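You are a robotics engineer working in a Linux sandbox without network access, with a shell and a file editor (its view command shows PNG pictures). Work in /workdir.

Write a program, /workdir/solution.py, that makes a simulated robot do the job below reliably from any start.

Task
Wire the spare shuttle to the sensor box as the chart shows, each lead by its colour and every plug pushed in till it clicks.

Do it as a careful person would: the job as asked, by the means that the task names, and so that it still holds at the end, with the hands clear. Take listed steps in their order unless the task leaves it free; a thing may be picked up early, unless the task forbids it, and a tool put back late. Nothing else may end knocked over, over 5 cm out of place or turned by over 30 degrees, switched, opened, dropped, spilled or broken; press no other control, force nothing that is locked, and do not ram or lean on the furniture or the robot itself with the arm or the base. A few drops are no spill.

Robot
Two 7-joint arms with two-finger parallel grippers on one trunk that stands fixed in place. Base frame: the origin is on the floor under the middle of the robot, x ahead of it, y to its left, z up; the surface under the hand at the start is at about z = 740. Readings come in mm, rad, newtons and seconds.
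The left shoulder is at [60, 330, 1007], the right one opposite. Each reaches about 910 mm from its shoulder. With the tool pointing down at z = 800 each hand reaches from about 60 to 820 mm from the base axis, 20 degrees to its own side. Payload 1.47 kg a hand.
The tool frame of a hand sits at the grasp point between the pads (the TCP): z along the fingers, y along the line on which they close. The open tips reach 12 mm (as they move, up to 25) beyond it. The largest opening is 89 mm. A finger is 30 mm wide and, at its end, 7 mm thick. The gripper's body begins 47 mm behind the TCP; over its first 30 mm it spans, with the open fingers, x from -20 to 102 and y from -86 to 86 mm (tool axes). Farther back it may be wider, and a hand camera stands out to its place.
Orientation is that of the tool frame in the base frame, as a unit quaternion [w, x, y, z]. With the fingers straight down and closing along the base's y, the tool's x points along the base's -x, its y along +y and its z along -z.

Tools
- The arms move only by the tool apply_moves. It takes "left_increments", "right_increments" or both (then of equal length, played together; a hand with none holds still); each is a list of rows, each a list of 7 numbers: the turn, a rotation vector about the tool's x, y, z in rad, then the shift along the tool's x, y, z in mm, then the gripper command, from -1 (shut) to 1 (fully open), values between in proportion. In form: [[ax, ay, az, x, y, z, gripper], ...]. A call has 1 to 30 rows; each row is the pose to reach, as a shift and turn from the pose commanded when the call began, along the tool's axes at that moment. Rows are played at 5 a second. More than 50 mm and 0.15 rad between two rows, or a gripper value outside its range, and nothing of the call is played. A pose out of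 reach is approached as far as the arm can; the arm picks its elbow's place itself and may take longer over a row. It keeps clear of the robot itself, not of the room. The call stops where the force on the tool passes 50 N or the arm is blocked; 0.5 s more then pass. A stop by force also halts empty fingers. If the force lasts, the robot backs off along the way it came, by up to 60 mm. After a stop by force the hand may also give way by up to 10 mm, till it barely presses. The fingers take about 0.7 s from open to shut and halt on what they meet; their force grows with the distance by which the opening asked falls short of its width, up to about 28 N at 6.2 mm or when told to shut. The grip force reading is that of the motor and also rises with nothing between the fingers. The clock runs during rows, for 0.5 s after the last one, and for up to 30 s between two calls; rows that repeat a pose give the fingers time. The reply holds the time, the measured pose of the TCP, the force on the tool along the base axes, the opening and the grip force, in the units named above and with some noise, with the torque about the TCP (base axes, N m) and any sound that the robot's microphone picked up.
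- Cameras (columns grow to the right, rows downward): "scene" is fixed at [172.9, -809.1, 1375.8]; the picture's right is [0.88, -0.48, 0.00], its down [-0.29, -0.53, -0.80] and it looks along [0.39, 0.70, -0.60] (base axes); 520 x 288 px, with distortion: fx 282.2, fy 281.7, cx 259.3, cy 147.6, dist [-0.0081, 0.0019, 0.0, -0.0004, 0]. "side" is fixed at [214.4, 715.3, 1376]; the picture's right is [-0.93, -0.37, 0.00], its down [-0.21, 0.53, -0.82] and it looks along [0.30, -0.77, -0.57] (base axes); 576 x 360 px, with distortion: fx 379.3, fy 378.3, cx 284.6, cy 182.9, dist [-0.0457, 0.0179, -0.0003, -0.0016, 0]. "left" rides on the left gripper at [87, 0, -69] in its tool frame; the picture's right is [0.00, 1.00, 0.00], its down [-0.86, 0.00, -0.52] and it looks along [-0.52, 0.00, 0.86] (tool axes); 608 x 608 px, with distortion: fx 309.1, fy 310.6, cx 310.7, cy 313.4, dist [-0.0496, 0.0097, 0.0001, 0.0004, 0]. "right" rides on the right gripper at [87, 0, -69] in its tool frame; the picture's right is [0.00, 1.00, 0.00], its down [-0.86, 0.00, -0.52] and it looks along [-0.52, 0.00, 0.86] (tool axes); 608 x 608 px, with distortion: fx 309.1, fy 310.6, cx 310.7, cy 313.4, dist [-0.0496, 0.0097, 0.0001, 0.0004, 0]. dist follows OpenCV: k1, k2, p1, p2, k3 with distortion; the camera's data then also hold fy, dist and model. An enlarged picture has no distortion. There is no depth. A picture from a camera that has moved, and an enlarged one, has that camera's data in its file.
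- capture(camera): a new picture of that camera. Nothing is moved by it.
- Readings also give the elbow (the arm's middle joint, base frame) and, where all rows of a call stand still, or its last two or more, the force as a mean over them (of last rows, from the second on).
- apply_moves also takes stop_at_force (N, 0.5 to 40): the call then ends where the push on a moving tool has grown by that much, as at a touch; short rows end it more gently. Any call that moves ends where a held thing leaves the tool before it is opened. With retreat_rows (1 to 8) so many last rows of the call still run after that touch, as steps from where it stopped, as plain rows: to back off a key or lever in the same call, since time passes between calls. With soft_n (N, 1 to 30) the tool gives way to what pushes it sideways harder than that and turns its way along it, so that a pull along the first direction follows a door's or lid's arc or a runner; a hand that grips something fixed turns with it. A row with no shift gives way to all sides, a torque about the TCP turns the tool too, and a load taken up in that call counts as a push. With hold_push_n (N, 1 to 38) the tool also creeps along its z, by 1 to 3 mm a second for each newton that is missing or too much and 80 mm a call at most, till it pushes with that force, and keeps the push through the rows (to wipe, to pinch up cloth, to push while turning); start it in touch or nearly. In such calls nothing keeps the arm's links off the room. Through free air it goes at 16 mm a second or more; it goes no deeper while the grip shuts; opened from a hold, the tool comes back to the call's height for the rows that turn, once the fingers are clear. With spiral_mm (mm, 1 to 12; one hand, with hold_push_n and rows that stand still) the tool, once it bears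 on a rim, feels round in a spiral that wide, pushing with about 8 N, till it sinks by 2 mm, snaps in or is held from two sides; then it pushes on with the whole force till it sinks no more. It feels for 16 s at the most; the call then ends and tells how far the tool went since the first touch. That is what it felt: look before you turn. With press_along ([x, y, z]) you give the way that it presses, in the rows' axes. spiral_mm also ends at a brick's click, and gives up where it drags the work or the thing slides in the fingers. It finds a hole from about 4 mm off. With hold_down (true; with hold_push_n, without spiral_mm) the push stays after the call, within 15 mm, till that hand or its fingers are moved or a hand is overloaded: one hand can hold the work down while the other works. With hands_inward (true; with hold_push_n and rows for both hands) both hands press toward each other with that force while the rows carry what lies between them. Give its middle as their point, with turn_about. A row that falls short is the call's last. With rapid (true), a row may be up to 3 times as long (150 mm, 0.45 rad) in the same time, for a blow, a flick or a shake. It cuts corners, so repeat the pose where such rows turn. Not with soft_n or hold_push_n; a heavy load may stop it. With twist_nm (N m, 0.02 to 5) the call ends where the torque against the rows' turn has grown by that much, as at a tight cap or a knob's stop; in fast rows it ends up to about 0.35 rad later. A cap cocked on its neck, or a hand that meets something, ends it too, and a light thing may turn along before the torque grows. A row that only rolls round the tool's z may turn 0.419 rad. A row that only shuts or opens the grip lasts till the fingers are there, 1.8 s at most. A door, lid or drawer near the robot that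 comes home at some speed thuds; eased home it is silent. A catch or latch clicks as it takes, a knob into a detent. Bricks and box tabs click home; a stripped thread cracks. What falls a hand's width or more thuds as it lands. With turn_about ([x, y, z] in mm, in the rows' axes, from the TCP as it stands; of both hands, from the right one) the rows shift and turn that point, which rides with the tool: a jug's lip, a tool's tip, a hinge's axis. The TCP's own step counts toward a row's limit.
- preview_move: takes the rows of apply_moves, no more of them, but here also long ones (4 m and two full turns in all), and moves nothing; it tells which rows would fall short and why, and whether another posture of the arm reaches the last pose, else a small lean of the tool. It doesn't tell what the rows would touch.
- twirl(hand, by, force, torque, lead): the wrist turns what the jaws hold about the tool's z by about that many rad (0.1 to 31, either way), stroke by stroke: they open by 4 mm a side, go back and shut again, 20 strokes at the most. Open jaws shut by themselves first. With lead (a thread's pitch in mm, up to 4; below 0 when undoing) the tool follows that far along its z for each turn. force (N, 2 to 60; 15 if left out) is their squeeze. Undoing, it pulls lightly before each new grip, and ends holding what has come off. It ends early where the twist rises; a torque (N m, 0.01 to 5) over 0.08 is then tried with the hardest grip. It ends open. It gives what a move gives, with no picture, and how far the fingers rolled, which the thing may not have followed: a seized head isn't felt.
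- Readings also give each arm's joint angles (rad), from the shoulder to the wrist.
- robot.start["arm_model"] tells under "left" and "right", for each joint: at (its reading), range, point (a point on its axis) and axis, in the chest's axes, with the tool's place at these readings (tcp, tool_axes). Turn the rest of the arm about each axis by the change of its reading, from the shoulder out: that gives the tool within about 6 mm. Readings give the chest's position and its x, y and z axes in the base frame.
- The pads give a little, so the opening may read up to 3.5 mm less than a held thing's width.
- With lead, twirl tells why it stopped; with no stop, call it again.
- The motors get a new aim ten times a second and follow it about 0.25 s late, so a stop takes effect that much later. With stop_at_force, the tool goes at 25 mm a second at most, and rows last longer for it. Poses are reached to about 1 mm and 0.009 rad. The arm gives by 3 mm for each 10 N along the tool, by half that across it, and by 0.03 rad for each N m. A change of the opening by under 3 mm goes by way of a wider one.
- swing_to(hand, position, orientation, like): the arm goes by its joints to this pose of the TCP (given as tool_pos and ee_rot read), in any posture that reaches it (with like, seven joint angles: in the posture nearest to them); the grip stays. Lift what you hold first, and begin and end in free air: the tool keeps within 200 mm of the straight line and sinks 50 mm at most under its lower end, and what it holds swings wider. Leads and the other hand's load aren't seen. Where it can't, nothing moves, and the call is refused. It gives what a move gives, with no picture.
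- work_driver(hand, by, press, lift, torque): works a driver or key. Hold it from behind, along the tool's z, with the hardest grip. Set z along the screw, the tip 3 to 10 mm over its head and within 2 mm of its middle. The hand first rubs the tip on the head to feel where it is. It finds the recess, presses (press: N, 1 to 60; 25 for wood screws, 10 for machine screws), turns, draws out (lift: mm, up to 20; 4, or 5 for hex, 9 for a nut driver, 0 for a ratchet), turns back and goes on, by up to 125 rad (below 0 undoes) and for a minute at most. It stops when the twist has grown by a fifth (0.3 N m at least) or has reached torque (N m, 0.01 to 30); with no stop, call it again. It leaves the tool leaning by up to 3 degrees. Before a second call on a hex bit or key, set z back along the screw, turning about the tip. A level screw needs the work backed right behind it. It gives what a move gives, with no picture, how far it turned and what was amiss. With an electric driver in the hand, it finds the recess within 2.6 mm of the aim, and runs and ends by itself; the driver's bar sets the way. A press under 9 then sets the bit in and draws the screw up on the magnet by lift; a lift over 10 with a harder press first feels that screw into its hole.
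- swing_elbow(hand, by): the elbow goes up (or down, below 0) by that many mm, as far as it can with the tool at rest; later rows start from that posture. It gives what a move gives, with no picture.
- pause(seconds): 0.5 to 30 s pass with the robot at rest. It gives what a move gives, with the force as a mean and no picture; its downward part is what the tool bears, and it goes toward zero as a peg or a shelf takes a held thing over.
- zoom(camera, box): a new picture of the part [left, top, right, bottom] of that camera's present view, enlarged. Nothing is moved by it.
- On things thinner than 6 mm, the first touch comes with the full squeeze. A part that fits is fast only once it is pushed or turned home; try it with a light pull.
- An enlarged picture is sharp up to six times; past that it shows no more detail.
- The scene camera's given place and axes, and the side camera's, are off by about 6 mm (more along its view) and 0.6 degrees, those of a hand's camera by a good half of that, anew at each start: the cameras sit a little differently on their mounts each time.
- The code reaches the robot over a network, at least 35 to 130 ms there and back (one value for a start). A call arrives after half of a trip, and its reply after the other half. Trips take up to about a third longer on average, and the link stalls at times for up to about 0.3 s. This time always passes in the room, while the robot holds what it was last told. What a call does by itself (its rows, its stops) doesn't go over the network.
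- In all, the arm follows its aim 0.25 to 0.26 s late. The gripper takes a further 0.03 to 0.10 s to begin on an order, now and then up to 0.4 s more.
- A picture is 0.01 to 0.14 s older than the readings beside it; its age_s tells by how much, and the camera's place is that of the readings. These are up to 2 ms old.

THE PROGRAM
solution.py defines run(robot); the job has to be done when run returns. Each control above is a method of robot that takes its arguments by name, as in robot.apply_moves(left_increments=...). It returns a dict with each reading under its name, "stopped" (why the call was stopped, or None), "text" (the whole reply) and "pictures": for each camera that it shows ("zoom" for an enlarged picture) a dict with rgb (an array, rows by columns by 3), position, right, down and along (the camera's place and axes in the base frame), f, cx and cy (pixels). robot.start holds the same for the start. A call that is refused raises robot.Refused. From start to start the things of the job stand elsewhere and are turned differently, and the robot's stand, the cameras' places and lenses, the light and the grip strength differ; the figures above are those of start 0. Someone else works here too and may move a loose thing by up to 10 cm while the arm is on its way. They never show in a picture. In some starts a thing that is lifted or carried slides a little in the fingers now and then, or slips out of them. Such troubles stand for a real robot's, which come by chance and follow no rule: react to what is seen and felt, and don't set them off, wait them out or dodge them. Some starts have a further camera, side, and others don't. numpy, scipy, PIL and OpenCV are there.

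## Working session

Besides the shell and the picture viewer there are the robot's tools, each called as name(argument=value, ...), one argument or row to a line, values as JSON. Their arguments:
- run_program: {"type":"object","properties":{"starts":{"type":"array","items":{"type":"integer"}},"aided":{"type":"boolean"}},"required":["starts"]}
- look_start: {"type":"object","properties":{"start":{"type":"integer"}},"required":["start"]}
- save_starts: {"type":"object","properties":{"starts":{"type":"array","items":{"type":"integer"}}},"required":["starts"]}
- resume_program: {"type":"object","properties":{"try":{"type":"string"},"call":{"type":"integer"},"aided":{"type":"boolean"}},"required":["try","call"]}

Start 0 reads:
clock: 0.0
left_tool_pos: [376.4, 107.8, 1102.6]
left_ee_rot: [0.0, 0.0, 1.0, 0.0]
left_ft_force: [-0.3, -0.2, 0.1]
left_wrist_torque: [0.0, -0.03, 0.03]
left_gripper_width: 88.7
left_finger_force: 0.1
left_joint angles: [0.895, -0.312, -0.232, 1.962, -0.072, 1.485, -2.461]
left_elbow: [42.0, 370.0, 1301.2]
right_tool_pos: [412.3, -273.7, 1122.4]
right_ee_rot: [0.0, 0.0, 1.0, 0.0]
right_ft_force: [-0.2, -0.5, -0.2]
right_wrist_torque: [-0.01, 0.0, -0.01]
right_gripper_width: 89.1
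right_finger_force: 0.0
right_joint angles: [1.457, -0.738, -0.817, 1.944, -0.52, 1.731, -2.442]
right_elbow: [82.1, -503.4, 1248.0]
chest position: [0.1, 0.0, 1007.1]
chest axes: [[1.0, 0.0004, 0.0], [-0.0004, 1.0, 0.0], [0.0, 0.0, 1.0]]
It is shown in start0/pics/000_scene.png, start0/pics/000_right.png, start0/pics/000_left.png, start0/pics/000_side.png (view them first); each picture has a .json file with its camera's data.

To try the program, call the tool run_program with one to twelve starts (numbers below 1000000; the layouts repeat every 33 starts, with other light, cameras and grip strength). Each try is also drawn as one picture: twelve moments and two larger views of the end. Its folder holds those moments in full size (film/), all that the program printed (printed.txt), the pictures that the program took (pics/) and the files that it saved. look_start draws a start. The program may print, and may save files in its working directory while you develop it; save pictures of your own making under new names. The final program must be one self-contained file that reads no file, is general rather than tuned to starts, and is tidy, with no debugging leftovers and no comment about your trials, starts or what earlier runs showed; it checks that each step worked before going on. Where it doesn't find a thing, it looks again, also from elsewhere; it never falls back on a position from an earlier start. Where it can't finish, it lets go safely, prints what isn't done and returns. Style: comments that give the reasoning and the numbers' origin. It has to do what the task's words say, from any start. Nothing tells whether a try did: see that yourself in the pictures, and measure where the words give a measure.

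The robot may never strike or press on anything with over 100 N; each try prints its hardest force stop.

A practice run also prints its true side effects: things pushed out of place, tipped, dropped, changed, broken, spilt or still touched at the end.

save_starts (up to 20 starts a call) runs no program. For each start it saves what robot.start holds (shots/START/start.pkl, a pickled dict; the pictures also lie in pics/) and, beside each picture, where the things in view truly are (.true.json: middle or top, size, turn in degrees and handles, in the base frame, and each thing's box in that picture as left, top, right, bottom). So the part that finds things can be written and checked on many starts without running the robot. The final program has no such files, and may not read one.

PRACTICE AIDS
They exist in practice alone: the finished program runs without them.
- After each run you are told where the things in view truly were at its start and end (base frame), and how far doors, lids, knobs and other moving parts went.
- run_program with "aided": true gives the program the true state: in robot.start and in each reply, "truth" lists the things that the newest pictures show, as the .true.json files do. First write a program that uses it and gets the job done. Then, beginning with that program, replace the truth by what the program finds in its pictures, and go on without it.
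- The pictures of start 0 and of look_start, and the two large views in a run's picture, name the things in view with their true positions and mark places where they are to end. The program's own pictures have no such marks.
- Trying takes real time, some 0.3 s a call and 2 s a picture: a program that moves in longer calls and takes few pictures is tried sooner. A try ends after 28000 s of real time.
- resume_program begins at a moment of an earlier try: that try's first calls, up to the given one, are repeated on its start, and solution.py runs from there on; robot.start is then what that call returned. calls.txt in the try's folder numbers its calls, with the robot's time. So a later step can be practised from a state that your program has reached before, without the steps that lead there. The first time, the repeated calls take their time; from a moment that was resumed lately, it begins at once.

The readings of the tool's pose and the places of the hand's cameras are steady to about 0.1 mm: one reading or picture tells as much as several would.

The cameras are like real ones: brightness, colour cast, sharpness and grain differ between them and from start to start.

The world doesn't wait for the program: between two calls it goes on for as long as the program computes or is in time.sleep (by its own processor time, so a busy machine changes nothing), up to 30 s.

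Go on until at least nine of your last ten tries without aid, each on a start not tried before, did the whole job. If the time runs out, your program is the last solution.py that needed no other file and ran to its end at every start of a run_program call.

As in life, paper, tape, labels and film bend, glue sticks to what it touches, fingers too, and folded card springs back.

```bash
cd /workdir; ls -laR . | head -50; for f in start0/pics/*.json; do echo $f; cat $f; echo; done; nproc; free -g; python3 -c "import cv2, scipy, numpy; print(cv2.__version__, scipy.__version__, numpy.__version__)"; pip list 2>/dev/null
```

```text
.:
total 16
drwxr-xr-x  4 agent agent 4096 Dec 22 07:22 .
drwxr-xr-x 22 root  root  4096 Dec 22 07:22 ..
drwxr-xr-x  2 agent agent 4096 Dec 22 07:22 pics
drwxr-xr-x  3 agent agent 4096 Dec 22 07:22 start0

./pics:
total 8
drwxr-xr-x 2 agent agent 4096 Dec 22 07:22 .
drwxr-xr-x 4 agent agent 4096 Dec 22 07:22 ..

./start0:
total 12
drwxr-xr-x 3 agent agent 4096 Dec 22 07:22 .
drwxr-xr-x 4 agent agent 4096 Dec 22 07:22 ..
drwxr-xr-x 2 agent agent 4096 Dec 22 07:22 pics

./start0/pics:
total 1360
drwxr-xr-x 2 agent agent   4096 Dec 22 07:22 .
drwxr-xr-x 3 agent agent   4096 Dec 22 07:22 ..
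-rw-r--r-- 1 agent agent    270 Jan  1  1970 000_left.json
-rw-r--r-- 1 agent agent 425522 Jan  1  1970 000_left.png
-rw-r--r-- 1 agent agent    272 Jan  1  1970 000_right.json
-rw-r--r-- 1 agent agent 437181 Jan  1  1970 000_right.png
-rw-r--r-- 1 agent agent    273 Jan  1  1970 000_scene.json
-rw-r--r-- 1 agent agent 218958 Jan  1  1970 000_scene.png
-rw-r--r-- 1 agent agent    275 Jan  1  1970 000_side.json
-rw-r--r-- 1 agent agent 281888 Jan  1  1970 000_side.png
start0/pics/000_left.json
{"position": [288.7, 107.1, 1172.4], "right": [-0.0015, 1.0, 0.0011], "down": [0.8555, 0.0008, 0.5178], "along": [0.5178, 0.0016, -0.8555], "f": 309.1, "cx": 310.7, "cy": 313.4, "fy": 310.6, "dist": [-0.0496, 0.0097, 0.0001, 0.0004, 0], "model": "radial", "age_s": 0.03}
start0/pics/000_right.json
{"position": [325.4, -273.6, 1191.7], "right": [-0.0017, 1.0, 0.0012], "down": [0.8557, 0.0008, 0.5175], "along": [0.5175, 0.0018, -0.8557], "f": 309.1, "cx": 310.7, "cy": 313.4, "fy": 310.6, "dist": [-0.0496, 0.0097, 0.0001, 0.0004, 0], "model": "radial", "age_s": 0.045}
start0/pics/000_scene.json
{"position": [172.9, -809.1, 1375.8], "right": [0.8752, -0.4837, 0.0], "down": [-0.2922, -0.5287, -0.7969], "along": [0.3855, 0.6974, -0.6041], "f": 282.2, "cx": 259.3, "cy": 147.6, "fy": 281.7, "dist": [-0.0081, 0.0019, 0.0, -0.0004, 0], "model": "radial", "age_s": 0.073}
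start0/pics/000_side.json
{"position": [214.4, 715.3, 1376.0], "right": [-0.9303, -0.3668, 0.0], "down": [-0.2084, 0.5284, -0.823], "along": [0.3019, -0.7656, -0.568], "f": 379.3, "cx": 284.6, "cy": 182.9, "fy": 378.3, "dist": [-0.0457, 0.0179, -0.0003, -0.0016, 0], "model": "radial", "age_s": 0.073}
2
               total        used        free      shared  buff/cache   available
Mem:               3           0           3           0           0           3
Swap:              0           0           0
4.12.0 1.16.1 2.3.5
```

View /workdir/start0/pics/000_scene.png

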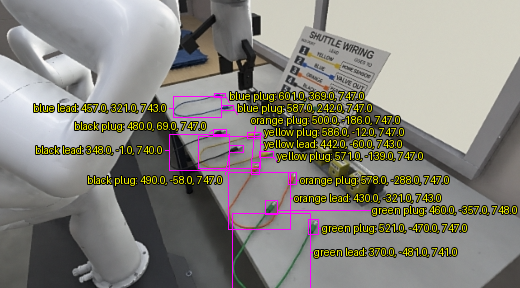

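View /workdir/start0/pics/000_right.png

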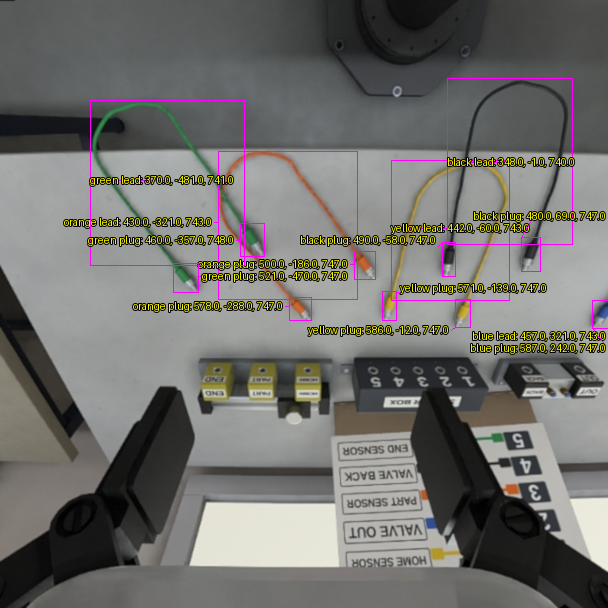

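View /workdir/start0/pics/000_left.png

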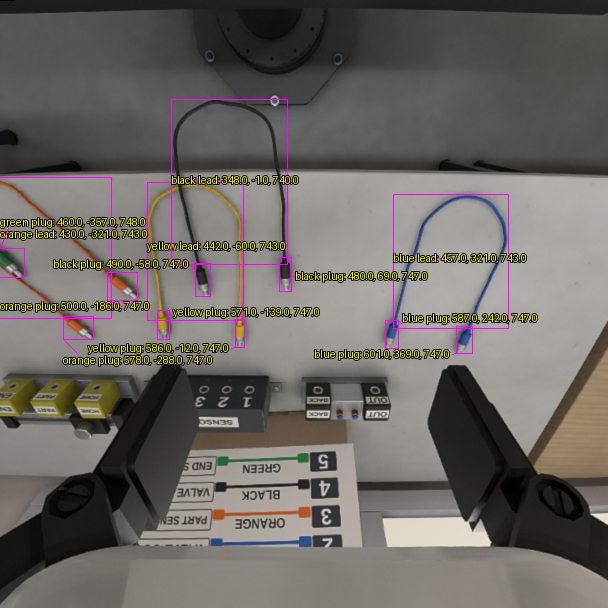

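View /workdir/start0/pics/000_side.png

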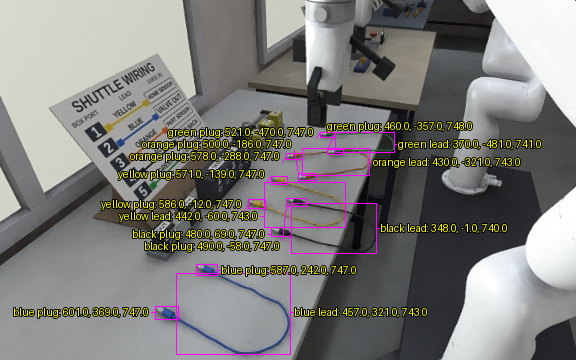

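save_starts(
  starts=[0,1,2,3,4,5,6,7,8,9,10,11,12,13,14,15,16,17,18,19],
)

```text
shots/0: start.pkl, pics/000_scene.true.json, pics/000_right.true.json, pics/000_left.true.json, pics/000_side.true.json
shots/1: start.pkl, pics/000_scene.true.json, pics/000_right.true.json, pics/000_left.true.json, pics/000_side.true.json
shots/2: start.pkl, pics/000_scene.true.json, pics/000_right.true.json, pics/000_left.true.json, pics/000_side.true.json
shots/3: start.pkl, pics/000_scene.true.json, pics/000_right.true.json, pics/000_left.true.json, pics/000_side.true.json
shots/4: start.pkl, pics/000_scene.true.json, pics/000_right.true.json, pics/000_left.true.json, pics/000_side.true.json
shots/5: start.pkl, pics/000_scene.true.json, pics/000_right.true.json, pics/000_left.true.json, pics/000_side.true.json
shots/6: start.pkl, pics/000_scene.true.json, pics/000_right.true.json, pics/000_left.true.json, pics/000_side.true.json
shots/7: start.pkl, pics/000_scene.true.json, pics/000_right.true.json, pics/000_left.true.json, pics/000_side.true.json
shots/8: start.pkl, pics/000_scene.true.json, pics/000_right.true.json, pics/000_left.true.json, pics/000_side.true.json
shots/9: start.pkl, pics/000_scene.true.json, pics/000_right.true.json, pics/000_left.true.json, pics/000_side.true.json
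shots/10: start.pkl, pics/000_scene.true.json, pics/000_right.true.json, pics/000_left.true.json, pics/000_side.true.json
shots/11: start.pkl, pics/000_scene.true.json, pics/000_right.true.json, pics/000_left.true.json, pics/000_side.true.json
shots/12: start.pkl, pics/000_scene.true.json, pics/000_right.true.json, pics/000_left.true.json, pics/000_side.true.json
shots/13: start.pkl, pics/000_scene.true.json, pics/000_right.true.json, pics/000_left.true.json, pics/000_side.true.json
shots/14: start.pkl, pics/000_scene.true.json, pics/000_right.true.json, pics/000_left.true.json, pics/000_side.true.json
shots/15: start.pkl, pics/000_scene.true.json, pics/000_right.true.json, pics/000_left.true.json, pics/000_side.true.json
shots/16: start.pkl, pics/000_scene.true.json, pics/000_right.true.json, pics/000_left.true.json, pics/000_side.true.json
shots/17: start.pkl, pics/000_scene.true.json, pics/000_right.true.json, pics/000_left.true.json, pics/000_side.true.json
shots/18: start.pkl, pics/000_scene.true.json, pics/000_right.true.json, pics/000_left.true.json, pics/000_side.true.json
shots/19: start.pkl, pics/000_scene.true.json, pics/000_right.true.json, pics/000_left.true.json, pics/000_side.true.json
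```

```bash
cd /workdir; ls shots/0 shots/0/pics; for f in shots/0/pics/*.true.json; do echo $f; cat $f; echo; done; python3 -c "
import pickle
d=pickle.load(open('shots/0/start.pkl','rb'))
for k,v in d.items():
    if k=='pictures':
        for c,p in v.items(): print(c,{a:(b if a!='rgb' else b.shape) for a,b in p.items()})
    else: print(k,v)
"
```

```text
shots/0:
pics
start.pkl

shots/0/pics:
000_left.json
000_left.png
000_left.true.json
000_right.json
000_right.png
000_right.true.json
000_scene.json
000_scene.png
000_scene.true.json
000_side.json
000_side.png
000_side.true.json
shots/0/pics/000_left.true.json
{"time_s": 0.0, "things": [{"name": "yellow lead", "centre": [442.0, -60.0, 743.0], "corners": [[373.0, -102.0, 742.0], [547.0, -136.0, 747.0], [562.0, -9.0, 747.0], [380.0, -4.0, 742.0]], "top_z": 747.0, "box": [147, 182, 243, 320]}, {"name": "yellow plug", "centre": [586.0, -12.0, 747.0], "size": [15.0, 15.0, 53.0], "yaw": -97.0, "tilt": 90, "foot_top_z": [740.0, 755.0], "box": [235, 319, 244, 347]}, {"name": "yellow plug", "centre": [571.0, -139.0, 747.0], "size": [15.0, 15.0, 53.0], "yaw": -97.0, "tilt": 90, "foot_top_z": [740.0, 755.0], "box": [157, 310, 169, 339]}, {"name": "blue lead", "centre": [457.0, 321.0, 743.0], "corners": [[381.0, 285.0, 742.0], [563.0, 245.0, 747.0], [577.0, 372.0, 747.0], [401.0, 376.0, 742.0]], "top_z": 747.0, "box": [393, 194, 508, 328]}, {"name": "blue plug", "centre": [601.0, 369.0, 747.0], "size": [15.0, 15.0, 53.0], "yaw": -96.0, "tilt": 90, "foot_top_z": [740.0, 755.0], "box": [456, 326, 472, 353]}, {"name": "blue plug", "centre": [587.0, 242.0, 747.0], "size": [15.0, 15.0, 53.0], "yaw": -96.0, "tilt": 90, "foot_top_z": [740.0, 755.0], "box": [385, 320, 398, 348]}, {"name": "orange lead", "centre": [430.0, -321.0, 743.0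], "corners": [[345.0, -329.0, 742.0], [410.0, -399.0, 742.0], [559.0, -303.0, 747.0], [481.0, -201.0, 747.0]], "top_z": 747.0, "box": [-7, 177, 111, 318]}, {"name": "orange plug", "centre": [500.0, -186.0, 747.0], "size": [15.0, 15.0, 53.0], "yaw": -53.0, "tilt": 90, "foot_top_z": [740.0, 755.0], "box": [107, 272, 137, 300]}, {"name": "orange plug", "centre": [578.0, -288.0, 747.0], "size": [15.0, 15.0, 53.0], "yaw": -53.0, "tilt": 90, "foot_top_z": [740.0, 755.0], "box": [63, 316, 93, 339]}, {"name": "black lead", "centre": [348.0, -1.0, 740.0], "corners": [[279.0, 48.0, 732.0], [283.0, -54.0, 735.0], [465.0, -59.0, 747.0], [455.0, 68.0, 747.0]], "top_z": 747.0, "box": [171, 99, 287, 264]}, {"name": "black plug", "centre": [480.0, 69.0, 747.0], "size": [15.0, 15.0, 53.0], "yaw": -90.0, "tilt": 90, "foot_top_z": [740.0, 755.0], "box": [279, 257, 291, 291]}, {"name": "black plug", "centre": [490.0, -58.0, 747.0], "size": [15.0, 15.0, 53.0], "yaw": -87.0, "tilt": 90, "foot_top_z": [739.0, 756.0], "box": [195, 263, 210, 296]}, {"name": "green lead", "centre": [370.0, -481.0, 741.0], "corners": [[289.0, -466.0, 732.0], [333.0, -557.0, 741.0], [499.0, -482.0, 747.0], [438.0, -368.0, 749.0]], "top_z": 749.0}, {"name": "green plug", "centre": [460.0, -357.0, 748.0], "size": [15.0, 15.0, 53.0], "yaw": -61.0, "tilt": 88, "foot_top_z": [739.0, 757.0], "box": [-7, 248, 24, 277]}, {"name": "green plug", "centre": [521.0, -470.0, 747.0], "size": [15.0, 15.0, 53.0], "yaw": -61.0, "tilt": 90, "foot_top_z": [739.0, 756.0]}]}
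shots/0/pics/000_right.true.json
{"time_s": 0.0, "things": [{"name": "yellow lead", "centre": [442.0, -60.0, 743.0], "corners": [[373.0, -102.0, 742.0], [547.0, -136.0, 747.0], [562.0, -9.0, 747.0], [380.0, -4.0, 742.0]], "top_z": 747.0, "box": [391, 160, 509, 300]}, {"name": "yellow plug", "centre": [586.0, -12.0, 747.0], "size": [15.0, 15.0, 53.0], "yaw": -97.0, "tilt": 90, "foot_top_z": [740.0, 755.0], "box": [455, 299, 470, 327]}, {"name": "yellow plug", "centre": [571.0, -139.0, 747.0], "size": [15.0, 15.0, 53.0], "yaw": -97.0, "tilt": 90, "foot_top_z": [740.0, 755.0], "box": [382, 291, 396, 320]}, {"name": "blue lead", "centre": [457.0, 321.0, 743.0], "corners": [[381.0, 285.0, 742.0], [563.0, 245.0, 747.0], [577.0, 372.0, 747.0], [401.0, 376.0, 742.0]], "top_z": 747.0, "box": [610, 268, 629, 302]}, {"name": "blue plug", "centre": [601.0, 369.0, 747.0], "size": [15.0, 15.0, 53.0], "yaw": -96.0, "tilt": 90, "foot_top_z": [740.0, 755.0]}, {"name": "blue plug", "centre": [587.0, 242.0, 747.0], "size": [15.0, 15.0, 53.0], "yaw": -96.0, "tilt": 90, "foot_top_z": [740.0, 755.0], "box": [592, 300, 614, 328]}, {"name": "orange lead", "centre": [430.0, -321.0, 743.0], "corners": [[345.0, -329.0, 742.0], [410.0, -399.0, 742.0], [559.0, -303.0, 747.0], [481.0, -201.0, 747.0]], "top_z": 747.0, "box": [218, 151, 357, 299]}, {"name": "orange plug", "centre": [500.0, -186.0, 747.0], "size": [15.0, 15.0, 53.0], "yaw": -53.0, "tilt": 90, "foot_top_z": [740.0, 755.0], "box": [354, 251, 375, 279]}, {"name": "orange plug", "centre": [578.0, -288.0, 747.0], "size": [15.0, 15.0, 53.0], "yaw": -53.0, "tilt": 90, "foot_top_z": [740.0, 755.0], "box": [289, 297, 311, 320]}, {"name": "black lead", "centre": [348.0, -1.0, 740.0], "corners": [[279.0, 48.0, 732.0], [283.0, -54.0, 735.0], [465.0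, -59.0, 747.0], [455.0, 68.0, 747.0]], "top_z": 747.0, "box": [447, 78, 572, 244]}, {"name": "black plug", "centre": [480.0, 69.0, 747.0], "size": [15.0, 15.0, 53.0], "yaw": -90.0, "tilt": 90, "foot_top_z": [740.0, 755.0], "box": [521, 237, 540, 271]}, {"name": "black plug", "centre": [490.0, -58.0, 747.0], "size": [15.0, 15.0, 53.0], "yaw": -87.0, "tilt": 90, "foot_top_z": [739.0, 756.0], "box": [442, 242, 455, 276]}, {"name": "green lead", "centre": [370.0, -481.0, 741.0], "corners": [[289.0, -466.0, 732.0], [333.0, -557.0, 741.0], [499.0, -482.0, 747.0], [438.0, -368.0, 749.0]], "top_z": 749.0, "box": [90, 100, 244, 265]}, {"name": "green plug", "centre": [460.0, -357.0, 748.0], "size": [15.0, 15.0, 53.0], "yaw": -61.0, "tilt": 88, "foot_top_z": [739.0, 757.0], "box": [240, 223, 264, 256]}, {"name": "green plug", "centre": [521.0, -470.0, 747.0], "size": [15.0, 15.0, 53.0], "yaw": -61.0, "tilt": 90, "foot_top_z": [739.0, 756.0], "box": [173, 263, 198, 292]}]}
shots/0/pics/000_scene.true.json
{"time_s": 0.0, "things": [{"name": "yellow lead", "centre": [442.0, -60.0, 743.0], "corners": [[373.0, -102.0, 742.0], [547.0, -136.0, 747.0], [562.0, -9.0, 747.0], [380.0, -4.0, 742.0]], "top_z": 747.0, "box": [198, 136, 260, 168]}, {"name": "yellow plug", "centre": [586.0, -12.0, 747.0], "size": [15.0, 15.0, 53.0], "yaw": -97.0, "tilt": 90, "foot_top_z": [740.0, 755.0], "box": [247, 132, 260, 138]}, {"name": "yellow plug", "centre": [571.0, -139.0, 747.0], "size": [15.0, 15.0, 53.0], "yaw": -97.0, "tilt": 90, "foot_top_z": [740.0, 755.0], "box": [259, 151, 273, 157]}, {"name": "blue lead", "centre": [457.0, 321.0, 743.0], "corners": [[381.0, 285.0, 742.0], [563.0, 245.0, 747.0], [577.0, 372.0, 747.0], [401.0, 376.0, 742.0]], "top_z": 747.0, "box": [173, 96, 221, 117]}, {"name":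 "blue plug", "centre": [601.0, 369.0, 747.0], "size": [15.0, 15.0, 53.0], "yaw": -96.0, "tilt": 90, "foot_top_z": [740.0, 755.0], "box": [214, 93, 225, 97]}, {"name": "blue plug", "centre": [587.0, 242.0, 747.0], "size": [15.0, 15.0, 53.0], "yaw": -96.0, "tilt": 90, "foot_top_z": [740.0, 755.0], "box": [221, 105, 233, 110]}, {"name": "orange lead", "centre": [430.0, -321.0, 743.0], "corners": [[345.0, -329.0, 742.0], [410.0, -399.0, 742.0], [559.0, -303.0, 747.0], [481.0, -201.0, 747.0]], "top_z": 747.0, "box": [228, 172, 290, 229]}, {"name": "orange plug", "centre": [500.0, -186.0, 747.0], "size": [15.0, 15.0, 53.0], "yaw": -53.0, "tilt": 90, "foot_top_z": [740.0, 755.0], "box": [251, 162, 259, 174]}, {"name": "orange plug", "centre": [578.0, -288.0, 747.0], "size": [15.0, 15.0, 53.0], "yaw": -53.0, "tilt": 90, "foot_top_z": [740.0, 755.0], "box": [288, 172, 296, 184]}, {"name": "black lead", "centre": [348.0, -1.0, 740.0], "corners": [[279.0, 48.0, 732.0], [283.0, -54.0, 735.0], [465.0, -59.0, 747.0], [455.0, 68.0, 747.0]], "top_z": 747.0, "box": [169, 134, 229, 170]}, {"name": "black plug", "centre": [480.0, 69.0, 747.0], "size": [15.0, 15.0, 53.0], "yaw": -90.0, "tilt": 90, "foot_top_z": [740.0, 755.0], "box": [213, 129, 226, 135]}, {"name": "black plug", "centre": [490.0, -58.0, 747.0], "size": [15.0, 15.0, 53.0], "yaw": -87.0, "tilt": 90, "foot_top_z": [739.0, 756.0], "box": [229, 145, 243, 152]}, {"name": "green lead", "centre": [370.0, -481.0, 741.0], "corners": [[289.0, -466.0, 732.0], [333.0, -557.0, 741.0], [499.0, -482.0, 747.0], [438.0, -368.0, 749.0]], "top_z": 749.0, "box": [232, 213, 310, 294]}, {"name": "green plug", "centre": [460.0, -357.0, 748.0], "size": [15.0, 15.0, 53.0], "yaw": -61.0, "tilt": 88, "foot_top_z": [739.0, 757.0], "box": [265, 200, 277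, 214]}, {"name": "green plug", "centre": [521.0, -470.0, 747.0], "size": [15.0, 15.0, 53.0], "yaw": -61.0, "tilt": 90, "foot_top_z": [739.0, 756.0], "box": [308, 219, 318, 234]}]}
shots/0/pics/000_side.true.json
{"time_s": 0.0, "things": [{"name": "yellow lead", "centre": [442.0, -60.0, 743.0], "corners": [[373.0, -102.0, 742.0], [547.0, -136.0, 747.0], [562.0, -9.0, 747.0], [380.0, -4.0, 742.0]], "top_z": 747.0, "box": [264, 182, 345, 227]}, {"name": "yellow plug", "centre": [586.0, -12.0, 747.0], "size": [15.0, 15.0, 53.0], "yaw": -97.0, "tilt": 90, "foot_top_z": [740.0, 755.0], "box": [248, 199, 265, 208]}, {"name": "yellow plug", "centre": [571.0, -139.0, 747.0], "size": [15.0, 15.0, 53.0], "yaw": -97.0, "tilt": 90, "foot_top_z": [740.0, 755.0], "box": [271, 176, 287, 184]}, {"name": "blue lead", "centre": [457.0, 321.0, 743.0], "corners": [[381.0, 285.0, 742.0], [563.0, 245.0, 747.0], [577.0, 372.0, 747.0], [401.0, 376.0, 742.0]], "top_z": 747.0, "box": [176, 273, 290, 354]}, {"name": "blue plug", "centre": [601.0, 369.0, 747.0], "size": [15.0, 15.0, 53.0], "yaw": -96.0, "tilt": 90, "foot_top_z": [740.0, 755.0], "box": [155, 306, 178, 319]}, {"name": "blue plug", "centre": [587.0, 242.0, 747.0], "size": [15.0, 15.0, 53.0], "yaw": -96.0, "tilt": 90, "foot_top_z": [740.0, 755.0], "box": [196, 264, 217, 275]}, {"name": "orange lead", "centre": [430.0, -321.0, 743.0], "corners": [[345.0, -329.0, 742.0], [410.0, -399.0, 742.0], [559.0, -303.0, 747.0], [481.0, -201.0, 747.0]], "top_z": 747.0, "box": [302, 148, 369, 175]}, {"name": "orange plug", "centre": [500.0, -186.0, 747.0], "size": [15.0, 15.0, 53.0], "yaw": -53.0, "tilt": 90, "foot_top_z": [740.0, 755.0], "box": [298, 173, 316, 180]}, {"name": "orange plug", "centre": [578.0, -288.0, 747.0], "size": [15.0, 15.0, 53.0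], "yaw": -53.0, "tilt": 90, "foot_top_z": [740.0, 755.0], "box": [286, 153, 302, 159]}, {"name": "black lead", "centre": [348.0, -1.0, 740.0], "corners": [[279.0, 48.0, 732.0], [283.0, -54.0, 735.0], [465.0, -59.0, 747.0], [455.0, 68.0, 747.0]], "top_z": 747.0, "box": [291, 203, 376, 253]}, {"name": "black plug", "centre": [480.0, 69.0, 747.0], "size": [15.0, 15.0, 53.0], "yaw": -90.0, "tilt": 90, "foot_top_z": [740.0, 755.0], "box": [271, 227, 291, 236]}, {"name": "black plug", "centre": [490.0, -58.0, 747.0], "size": [15.0, 15.0, 53.0], "yaw": -87.0, "tilt": 90, "foot_top_z": [739.0, 756.0], "box": [286, 198, 306, 206]}, {"name": "green lead", "centre": [370.0, -481.0, 741.0], "corners": [[289.0, -466.0, 732.0], [333.0, -557.0, 741.0], [499.0, -482.0, 747.0], [438.0, -368.0, 749.0]], "top_z": 749.0, "box": [335, 132, 394, 152]}, {"name": "green plug", "centre": [460.0, -357.0, 748.0], "size": [15.0, 15.0, 53.0], "yaw": -61.0, "tilt": 88, "foot_top_z": [739.0, 757.0], "box": [327, 149, 343, 154]}, {"name": "green plug", "centre": [521.0, -470.0, 747.0], "size": [15.0, 15.0, 53.0], "yaw": -61.0, "tilt": 90, "foot_top_z": [739.0, 756.0], "box": [320, 132, 335, 137]}]}
stopped None
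text clock: 0.0
left_tool_pos: [376.4, 107.8, 1102.6]
left_ee_rot: [0.0, 0.0, 1.0, 0.0]
left_ft_force: [-0.3, -0.2, 0.1]
left_wrist_torque: [0.0, -0.03, 0.03]
left_gripper_width: 88.7
left_finger_force: 0.1
left_joint angles: [0.895, -0.312, -0.232, 1.962, -0.072, 1.485, -2.461]
left_elbow: [42.0, 370.0, 1301.2]
right_tool_pos: [412.3, -273.7, 1122.4]
right_ee_rot: [0.0, 0.0, 1.0, 0.0]
right_ft_force: [-0.2, -0.5, -0.2]
right_wrist_torque: [-0.01, 0.0, -0.01]
right_gripper_width: 89.1
right_finger_force: 0.0
right_joint angles: [1.457, -0.738, -0.817, 1.944, -0.52, 1.731, -2.442]
right_elbow: [82.1, -503.4, 1248.0]
chest position: [0.1, 0.0, 1007.1]
chest axes: [[1.0, 0.0004, 0.0], [-0.0004, 1.0, 0.0], [0.0, 0.0, 1.0]]
clock 0.0
left_tool_pos [376.4, 107.8, 1102.6]
left_ee_rot [0.0, 0.0, 1.0, 0.0]
left_ft_force [-0.3, -0.2, 0.1]
left_wrist_torque [0.0, -0.03, 0.03]
left_gripper_width 88.7
left_finger_force 0.1
left_joint angles [0.895, -0.312, -0.232, 1.962, -0.072, 1.485, -2.461]
left_elbow [42.0, 370.0, 1301.2]
right_tool_pos [412.3, -273.7, 1122.4]
right_ee_rot [0.0, 0.0, 1.0, 0.0]
right_ft_force [-0.2, -0.5, -0.2]
right_wrist_torque [-0.01, 0.0, -0.01]
right_gripper_width 89.1
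right_finger_force 0.0
right_joint angles [1.457, -0.738, -0.817, 1.944, -0.52, 1.731, -2.442]
right_elbow [82.1, -503.4, 1248.0]
chest position [0.1, 0.0, 1007.1]
chest axes [[1.0, 0.0004, 0.0], [-0.0004, 1.0, 0.0], [0.0, 0.0, 1.0]]
scene {'position': array([ 172.9, -809.1, 1375.8]), 'right': array([ 0.8752, -0.4837,  0.    ]), 'down': array([-0.2922, -0.5287, -0.7969]), 'along': array([ 0.3855,  0.6974, -0.6041]), 'f': 282.2, 'cx': 259.3, 'cy': 147.6, 'fy': 281.7, 'dist': array([-0.0081,  0.0019,  0.    , -0.0004,  0.    ]), 'model': 'radial', 'age_s': 0.073, 'rgb': (288, 520, 3)}
right {'position': array([ 325.4, -273.6, 1191.7]), 'right': array([-0.0017,  1.    ,  0.0012]), 'down': array([8.557e-01, 8.000e-04, 5.175e-01]), 'along': array([ 0.5175,  0.0018, -0.8557]), 'f': 309.1, 'cx': 310.7, 'cy': 313.4, 'fy': 310.6, 'dist': array([-0.0496,  0.0097,  0.0001,  0.0004,  0.    ]), 'model': 'radial', 'age_s': 0.045, 'rgb': (608, 608, 3)}
left {'position': array([ 288.7,  107.1, 1172.4]), 'right': array([-0.0015,  1.    ,  0.0011]), 'down': array([8.555e-01, 8.000e-04, 5.178e-01]), 'along': array([ 0.5178,  0.0016, -0.8555]), 'f': 309.1, 'cx': 310.7, 'cy': 313.4, 'fy': 310.6, 'dist': array([-0.0496,  0.0097,  0.0001,  0.0004,  0.    ]), 'model': 'radial', 'age_s': 0.03, 'rgb': (608, 608, 3)}
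side {'position': array([ 214.4,  715.3, 1376. ]), 'right': array([-0.9303, -0.3668,  0.    ]), 'down': array([-0.2084,  0.5284, -0.823 ]), 'along': array([ 0.3019, -0.7656, -0.568 ]), 'f': 379.3, 'cx': 284.6, 'cy': 182.9, 'fy': 378.3, 'dist': array([-0.0457,  0.0179, -0.0003, -0.0016,  0.    ]), 'model': 'radial', 'age_s': 0.073, 'rgb': (360, 576, 3)}
arm_model {'left': {'at': [0.89466, -0.31259, -0.23161, 1.96105, -0.07121, 1.48545, -2.46109], 'range': [[-3.05433, 3.05433], [-2.02458, 2.05949], [-3.05433, 3.05433], [-0.05236, 3.15905], [-3.05433, 3.05433], [-1.65806, 3.10669], [-3.05433, 3.05433]], 'point': [[60.0, 330.0, 0.0], [60.0, 330.0, 0.0], [3.6, 400.3, 278.8], [43.4, 369.9, 294.5], [317.4, 155.4, 342.3], [317.4, 155.4, 342.3], [376.5, 107.6, 245.3]], 'axis': [[0.0, 0.0, -1.0], [0.78, 0.6257, 0.0], [0.1924, -0.2399, -0.9515], [0.6226, 0.7794, -0.0706], [-0.7747, 0.6266, 0.0852], [0.6289, 0.7775, 0.0003], [-0.0002, -0.0003, 1.0]], 'slides': [False, False, False, False, False, False, False], 'tcp': [376.5, 107.7, 95.5], 'tool_axes': [[-1.0, -0.0004, -0.0002], [-0.0004, 1.0, 0.0003], [0.0002, 0.0003, -1.0]]}, 'right': {'at': [1.45787, -0.73897, -0.81647, 1.94342, -0.52011, 1.73206, -2.44224], 'range': [[-3.05433, 3.05433], [-2.02458, 2.05949], [-3.05433, 3.05433], [-0.05236, 3.15905], [-3.05433, 3.05433], [-1.65806, 3.10669], [-3.05433, 3.05433]], 'point': [[60.0, -330.0, 0.0], [60.0, -330.0, 0.0], [37.8, -526.1, 216.6], [78.8, -504.0, 240.8], [354.0, -322.7, 362.1], [354.0, -322.7, 362.1], [412.1, -273.8, 265.1]], 'axis': [[0.0, 0.0, 1.0], [-0.9936, 0.1127, 0.0], [-0.0759, -0.6692, 0.7392], [-0.6197, 0.6124, 0.4908], [0.7552, 0.6356, 0.1604], [-0.644, 0.765, 0.0002], [-0.0002, 0.0001, -1.0]], 'slides': [False, False, False, False, False, False, False], 'tcp': [412.1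, -273.8, 115.3], 'tool_axes': [[-1.0, -0.0003, 0.0002], [-0.0003, 1.0, 0.0001], [-0.0002, 0.0001, -1.0]]}}
```

save_starts(
  starts=[20,21,22,23,24,25,26,27,28,29,30,31,32],
)

```text
shots/20: start.pkl, pics/000_scene.true.json, pics/000_right.true.json, pics/000_left.true.json, pics/000_side.true.json
shots/21: start.pkl, pics/000_scene.true.json, pics/000_right.true.json, pics/000_left.true.json, pics/000_side.true.json
shots/22: start.pkl, pics/000_scene.true.json, pics/000_right.true.json, pics/000_left.true.json, pics/000_side.true.json
shots/23: start.pkl, pics/000_scene.true.json, pics/000_right.true.json, pics/000_left.true.json, pics/000_side.true.json
shots/24: start.pkl, pics/000_scene.true.json, pics/000_right.true.json, pics/000_left.true.json, pics/000_side.true.json
shots/25: start.pkl, pics/000_scene.true.json, pics/000_right.true.json, pics/000_left.true.json, pics/000_side.true.json
shots/26: start.pkl, pics/000_scene.true.json, pics/000_right.true.json, pics/000_left.true.json, pics/000_side.true.json
shots/27: start.pkl, pics/000_scene.true.json, pics/000_right.true.json, pics/000_left.true.json, pics/000_side.true.json
shots/28: start.pkl, pics/000_scene.true.json, pics/000_right.true.json, pics/000_left.true.json, pics/000_side.true.json
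shots/29: start.pkl, pics/000_scene.true.json, pics/000_right.true.json, pics/000_left.true.json, pics/000_side.true.json
shots/30: start.pkl, pics/000_scene.true.json, pics/000_right.true.json, pics/000_left.true.json, pics/000_side.true.json
shots/31: start.pkl, pics/000_scene.true.json, pics/000_right.true.json, pics/000_left.true.json, pics/000_side.true.json
shots/32: start.pkl, pics/000_scene.true.json, pics/000_right.true.json, pics/000_left.true.json, pics/000_side.true.json
```

```bash
cd /workdir; mkdir -p dev; cat > dev/mont.py <<'E'
import pickle,sys,numpy as np,cv2
def load(s): return pickle.load(open(f'/workdir/shots/{s}/start.pkl','rb'))
if __name__=='__main__':
    for s in range(33):
        d=load(s); print(s,{c:(p['rgb'].shape[:2],round(p['f'])) for c,p in d['pictures'].items()}, d['left_tool_pos'],d['right_tool_pos'],d['left_ee_rot'],d['chest position'])
    for k in range(0,33,6):
        rows=[]
        for s in range(k,min(k+6,33)):
            d=load(s)
            ims=[cv2.resize(d['pictures'][c]['rgb'],(608,608))[60:560] for c in('right','left')]
            im=np.hstack(ims).copy(); cv2.putText(im,str(s),(5,30),0,1,(255,0,0),2)
            rows.append(cv2.resize(im,None,fx=.8,fy=.8,interpolation=cv2.INTER_AREA))
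        while len(rows)<6: rows.append(rows[0]*0)
        m=np.vstack([np.hstack(rows[i:i+2]) for i in (0,2,4)])
        cv2.imwrite(f'/workdir/dev/m{k}.png',m[...,::-1])
E
python3 dev/mont.py
```

```text
0 {'scene': ((288, 520), 282), 'right': ((608, 608), 309), 'left': ((608, 608), 309), 'side': ((360, 576), 379)} [376.4, 107.8, 1102.6] [412.3, -273.7, 1122.4] [0.0, 0.0, 1.0, 0.0] [0.1, 0.0, 1007.1]
1 {'scene': ((288, 520), 310), 'right': ((608, 608), 309), 'left': ((608, 608), 309), 'side': ((360, 576), 344)} [406.8, 221.0, 1092.2] [445.3, -125.5, 1041.9] [0.001, 0.0, 1.0, 0.0] [0.0, 0.1, 1006.9]
2 {'scene': ((288, 520), 339), 'right': ((608, 608), 309), 'left': ((608, 608), 309), 'side': ((360, 576), 348)} [396.4, 308.3, 1103.4] [562.3, -67.2, 1024.4] [0.0, 0.0, 1.0, 0.0] [-0.2, -0.1, 1006.9]
3 {'scene': ((288, 520), 390), 'right': ((608, 608), 309), 'left': ((608, 608), 309), 'side': ((360, 576), 467)} [380.4, 93.1, 1113.3] [378.8, -265.8, 1106.5] [0.0, 0.0, 1.0, 0.0] [-0.1, -0.1, 1006.9]
4 {'scene': ((288, 520), 322), 'right': ((608, 608), 309), 'left': ((608, 608), 309), 'side': ((360, 576), 332)} [373.3, 273.6, 1078.5] [383.9, -77.1, 1099.8] [0.0, 0.0, 1.0, 0.0] [-0.1, -0.0, 1007.0]
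5 {'scene': ((288, 520), 334), 'right': ((608, 608), 309), 'left': ((608, 608), 309), 'side': ((360, 576), 467)} [379.9, 95.0, 1109.4] [401.9, -229.4, 1099.0] [0.0, 0.0, 1.0, 0.0] [-0.2, 0.1, 1006.9]
6 {'scene': ((288, 520), 334), 'right': ((608, 608), 309), 'left': ((608, 608), 309), 'side': ((360, 576), 369)} [346.6, 182.4, 1104.5] [372.5, -120.8, 1085.3] [0.0, 0.0, 1.0, 0.0] [-0.2, -0.2, 1007.1]
7 {'scene': ((288, 520), 301), 'right': ((608, 608), 309), 'left': ((608, 608), 309), 'side': ((360, 576), 467)} [340.0, 194.6, 1122.8] [453.3, -92.9, 1014.1] [0.0, 0.0, 1.0, 0.0] [-0.0, 0.1, 1007.1]
8 {'scene': ((288, 520), 340), 'right': ((608, 608), 309), 'left': ((608, 608), 309), 'side': ((360, 576), 467)} [497.9, 88.1, 1089.6] [390.0, -248.5, 1082.1] [0.0, 0.0, 1.0, 0.0] [0.2, 0.2, 1007.2]
9 {'scene': ((288, 520), 390), 'right': ((608, 608), 309), 'left': ((608, 608), 309), 'side': ((360, 576), 467)} [379.2, 97.4, 1064.8] [420.6, -192.9, 1068.7] [0.0, 0.0, 1.0, 0.0] [0.2, -0.0, 1007.0]
10 {'scene': ((288, 520), 324), 'right': ((608, 608), 309), 'left': ((608, 608), 309), 'side': ((360, 576), 467)} [388.5, 251.8, 1117.0] [376.9, -106.1, 1092.7] [0.001, -0.001, 1.0, 0.0] [-0.0, -0.0, 1007.1]
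11 {'scene': ((288, 520), 329), 'right': ((608, 608), 309), 'left': ((608, 608), 309), 'side': ((360, 576), 323)} [396.0, 239.2, 1063.1] [379.0, -97.7, 1093.0] [0.001, 0.0, 1.0, 0.0] [0.0, 0.1, 1006.9]
12 {'scene': ((288, 520), 390), 'right': ((608, 608), 309), 'left': ((608, 608), 309), 'side': ((360, 576), 354)} [428.1, 175.5, 1070.9] [440.5, -141.9, 1019.7] [0.0, 0.0, 1.0, 0.0] [-0.0, 0.0, 1007.0]
13 {'scene': ((288, 520), 335), 'right': ((608, 608), 309), 'left': ((608, 608), 309), 'side': ((360, 576), 366)} [400.0, 232.7, 1059.8] [377.2, -104.8, 1069.7] [0.001, -0.001, 1.0, 0.0] [-0.0, 0.1, 1006.9]
14 {'scene': ((288, 520), 390), 'right': ((608, 608), 309), 'left': ((608, 608), 309), 'side': ((360, 576), 417)} [427.0, 178.8, 1075.5] [397.5, -236.4, 1100.9] [0.0, 0.0, 1.0, 0.0] [0.0, 0.0, 1006.9]
15 {'scene': ((288, 520), 390), 'right': ((608, 608), 309), 'left': ((608, 608), 309), 'side': ((360, 576), 354)} [441.5, 300.0, 1031.6] [458.1, -66.3, 1028.6] [0.0, 0.0, 1.0, 0.0] [-0.1, 0.0, 1006.8]
16 {'scene': ((288, 520), 301), 'right': ((608, 608), 309), 'left': ((608, 608), 309), 'side': ((360, 576), 418)} [370.9, 125.2, 1096.1] [365.9, -139.4, 1086.9] [0.0, 0.0, 1.0, 0.0] [-0.1, -0.1, 1007.0]
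17 {'scene': ((288, 520), 307), 'right': ((608, 608), 309), 'left': ((608, 608), 309), 'side': ((360, 576), 467)} [493.8, 385.7, 1033.5] [387.8, -55.5, 1076.5] [0.0, 0.0, 1.0, 0.0] [-0.1, 0.2, 1007.0]
18 {'scene': ((288, 520), 331), 'right': ((608, 608), 309), 'left': ((608, 608), 309), 'side': ((360, 576), 467)} [401.8, 229.2, 1057.7] [437.9, -149.9, 1044.8] [0.0, 0.0, 1.0, 0.0] [-0.0, 0.1, 1007.1]
19 {'scene': ((288, 520), 334), 'right': ((608, 608), 309), 'left': ((608, 608), 309), 'side': ((360, 576), 378)} [357.4, 159.6, 1101.0] [427.3, -177.6, 1041.2] [0.0, 0.0, 1.0, 0.0] [0.1, 0.1, 1007.1]
20 {'scene': ((288, 520), 318), 'right': ((608, 608), 309), 'left': ((608, 608), 309), 'side': ((360, 576), 419)} [401.3, 230.5, 1101.1] [436.0, -156.1, 1058.1] [0.0, 0.0, 1.0, 0.0] [0.0, -0.1, 1007.2]
21 {'scene': ((288, 520), 320), 'right': ((608, 608), 309), 'left': ((608, 608), 309), 'side': ((360, 576), 352)} [331.6, 208.2, 1122.4] [453.6, -92.2, 1046.2] [0.0, 0.0, 1.0, 0.0] [0.1, 0.0, 1006.9]
22 {'scene': ((288, 520), 308), 'right': ((608, 608), 309), 'left': ((608, 608), 309), 'side': ((360, 576), 356)} [404.3, 225.1, 1102.6] [357.6, -159.6, 1117.9] [0.0, 0.0, 1.0, 0.0] [-0.0, -0.1, 1007.0]
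23 {'scene': ((288, 520), 390), 'right': ((608, 608), 309), 'left': ((608, 608), 309), 'side': ((360, 576), 390)} [427.9, 176.9, 1017.4] [420.4, -193.9, 1047.0] [0.0, 0.0, 1.0, 0.0] [-0.0, -0.0, 1006.9]
24 {'scene': ((288, 520), 301), 'right': ((608, 608), 309), 'left': ((608, 608), 309), 'side': ((360, 576), 395)} [378.9, 98.3, 1061.3] [393.9, -242.7, 1049.3] [0.0, 0.0, 1.0, 0.0] [0.0, -0.1, 1007.0]
25 {'scene': ((288, 520), 360), 'right': ((608, 608), 309), 'left': ((608, 608), 309), 'side': ((360, 576), 467)} [430.1, 170.6, 1018.4] [420.9, -192.3, 1029.7] [0.0, -0.001, 1.0, 0.0] [0.0, 0.0, 1006.8]
26 {'scene': ((288, 520), 390), 'right': ((608, 608), 309), 'left': ((608, 608), 309), 'side': ((360, 576), 360)} [384.6, 257.4, 1097.7] [447.0, -119.9, 1015.9] [0.001, -0.001, 1.0, 0.0] [0.1, -0.0, 1006.9]
27 {'scene': ((288, 520), 331), 'right': ((608, 608), 309), 'left': ((608, 608), 309), 'side': ((360, 576), 388)} [386.5, 62.1, 1084.2] [394.1, -242.3, 1042.5] [0.001, 0.0, 1.0, -0.001] [-0.1, -0.3, 1006.9]
28 {'scene': ((288, 520), 390), 'right': ((608, 608), 309), 'left': ((608, 608), 309), 'side': ((360, 576), 316)} [368.9, 279.3, 1078.5] [380.1, -93.8, 1118.6] [0.0, 0.0, 1.0, 0.0] [0.1, -0.1, 1007.1]
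29 {'scene': ((288, 520), 324), 'right': ((608, 608), 309), 'left': ((608, 608), 309), 'side': ((360, 576), 370)} [360.3, 153.6, 1109.9] [429.5, -172.1, 1057.4] [0.0, 0.0, 1.0, 0.0] [0.0, 0.2, 1007.0]
30 {'scene': ((288, 520), 282), 'right': ((608, 608), 309), 'left': ((608, 608), 309), 'side': ((360, 576), 467)} [389.0, 44.2, 1066.2] [403.2, -227.1, 1104.2] [0.0, 0.0, 1.0, 0.0] [0.2, -0.0, 1007.0]
31 {'scene': ((288, 520), 390), 'right': ((608, 608), 309), 'left': ((608, 608), 309), 'side': ((360, 576), 415)} [424.3, 184.8, 1050.1] [417.9, -199.0, 1061.3] [0.0, 0.0, 1.0, 0.0] [-0.0, 0.1, 1007.1]
32 {'scene': ((288, 520), 258), 'right': ((608, 608), 309), 'left': ((608, 608), 309), 'side': ((360, 576), 467)} [466.3, 258.0, 1027.8] [354.5, -166.7, 1103.1] [0.0, 0.0, 1.0, 0.0] [0.1, -0.0, 1007.1]
```

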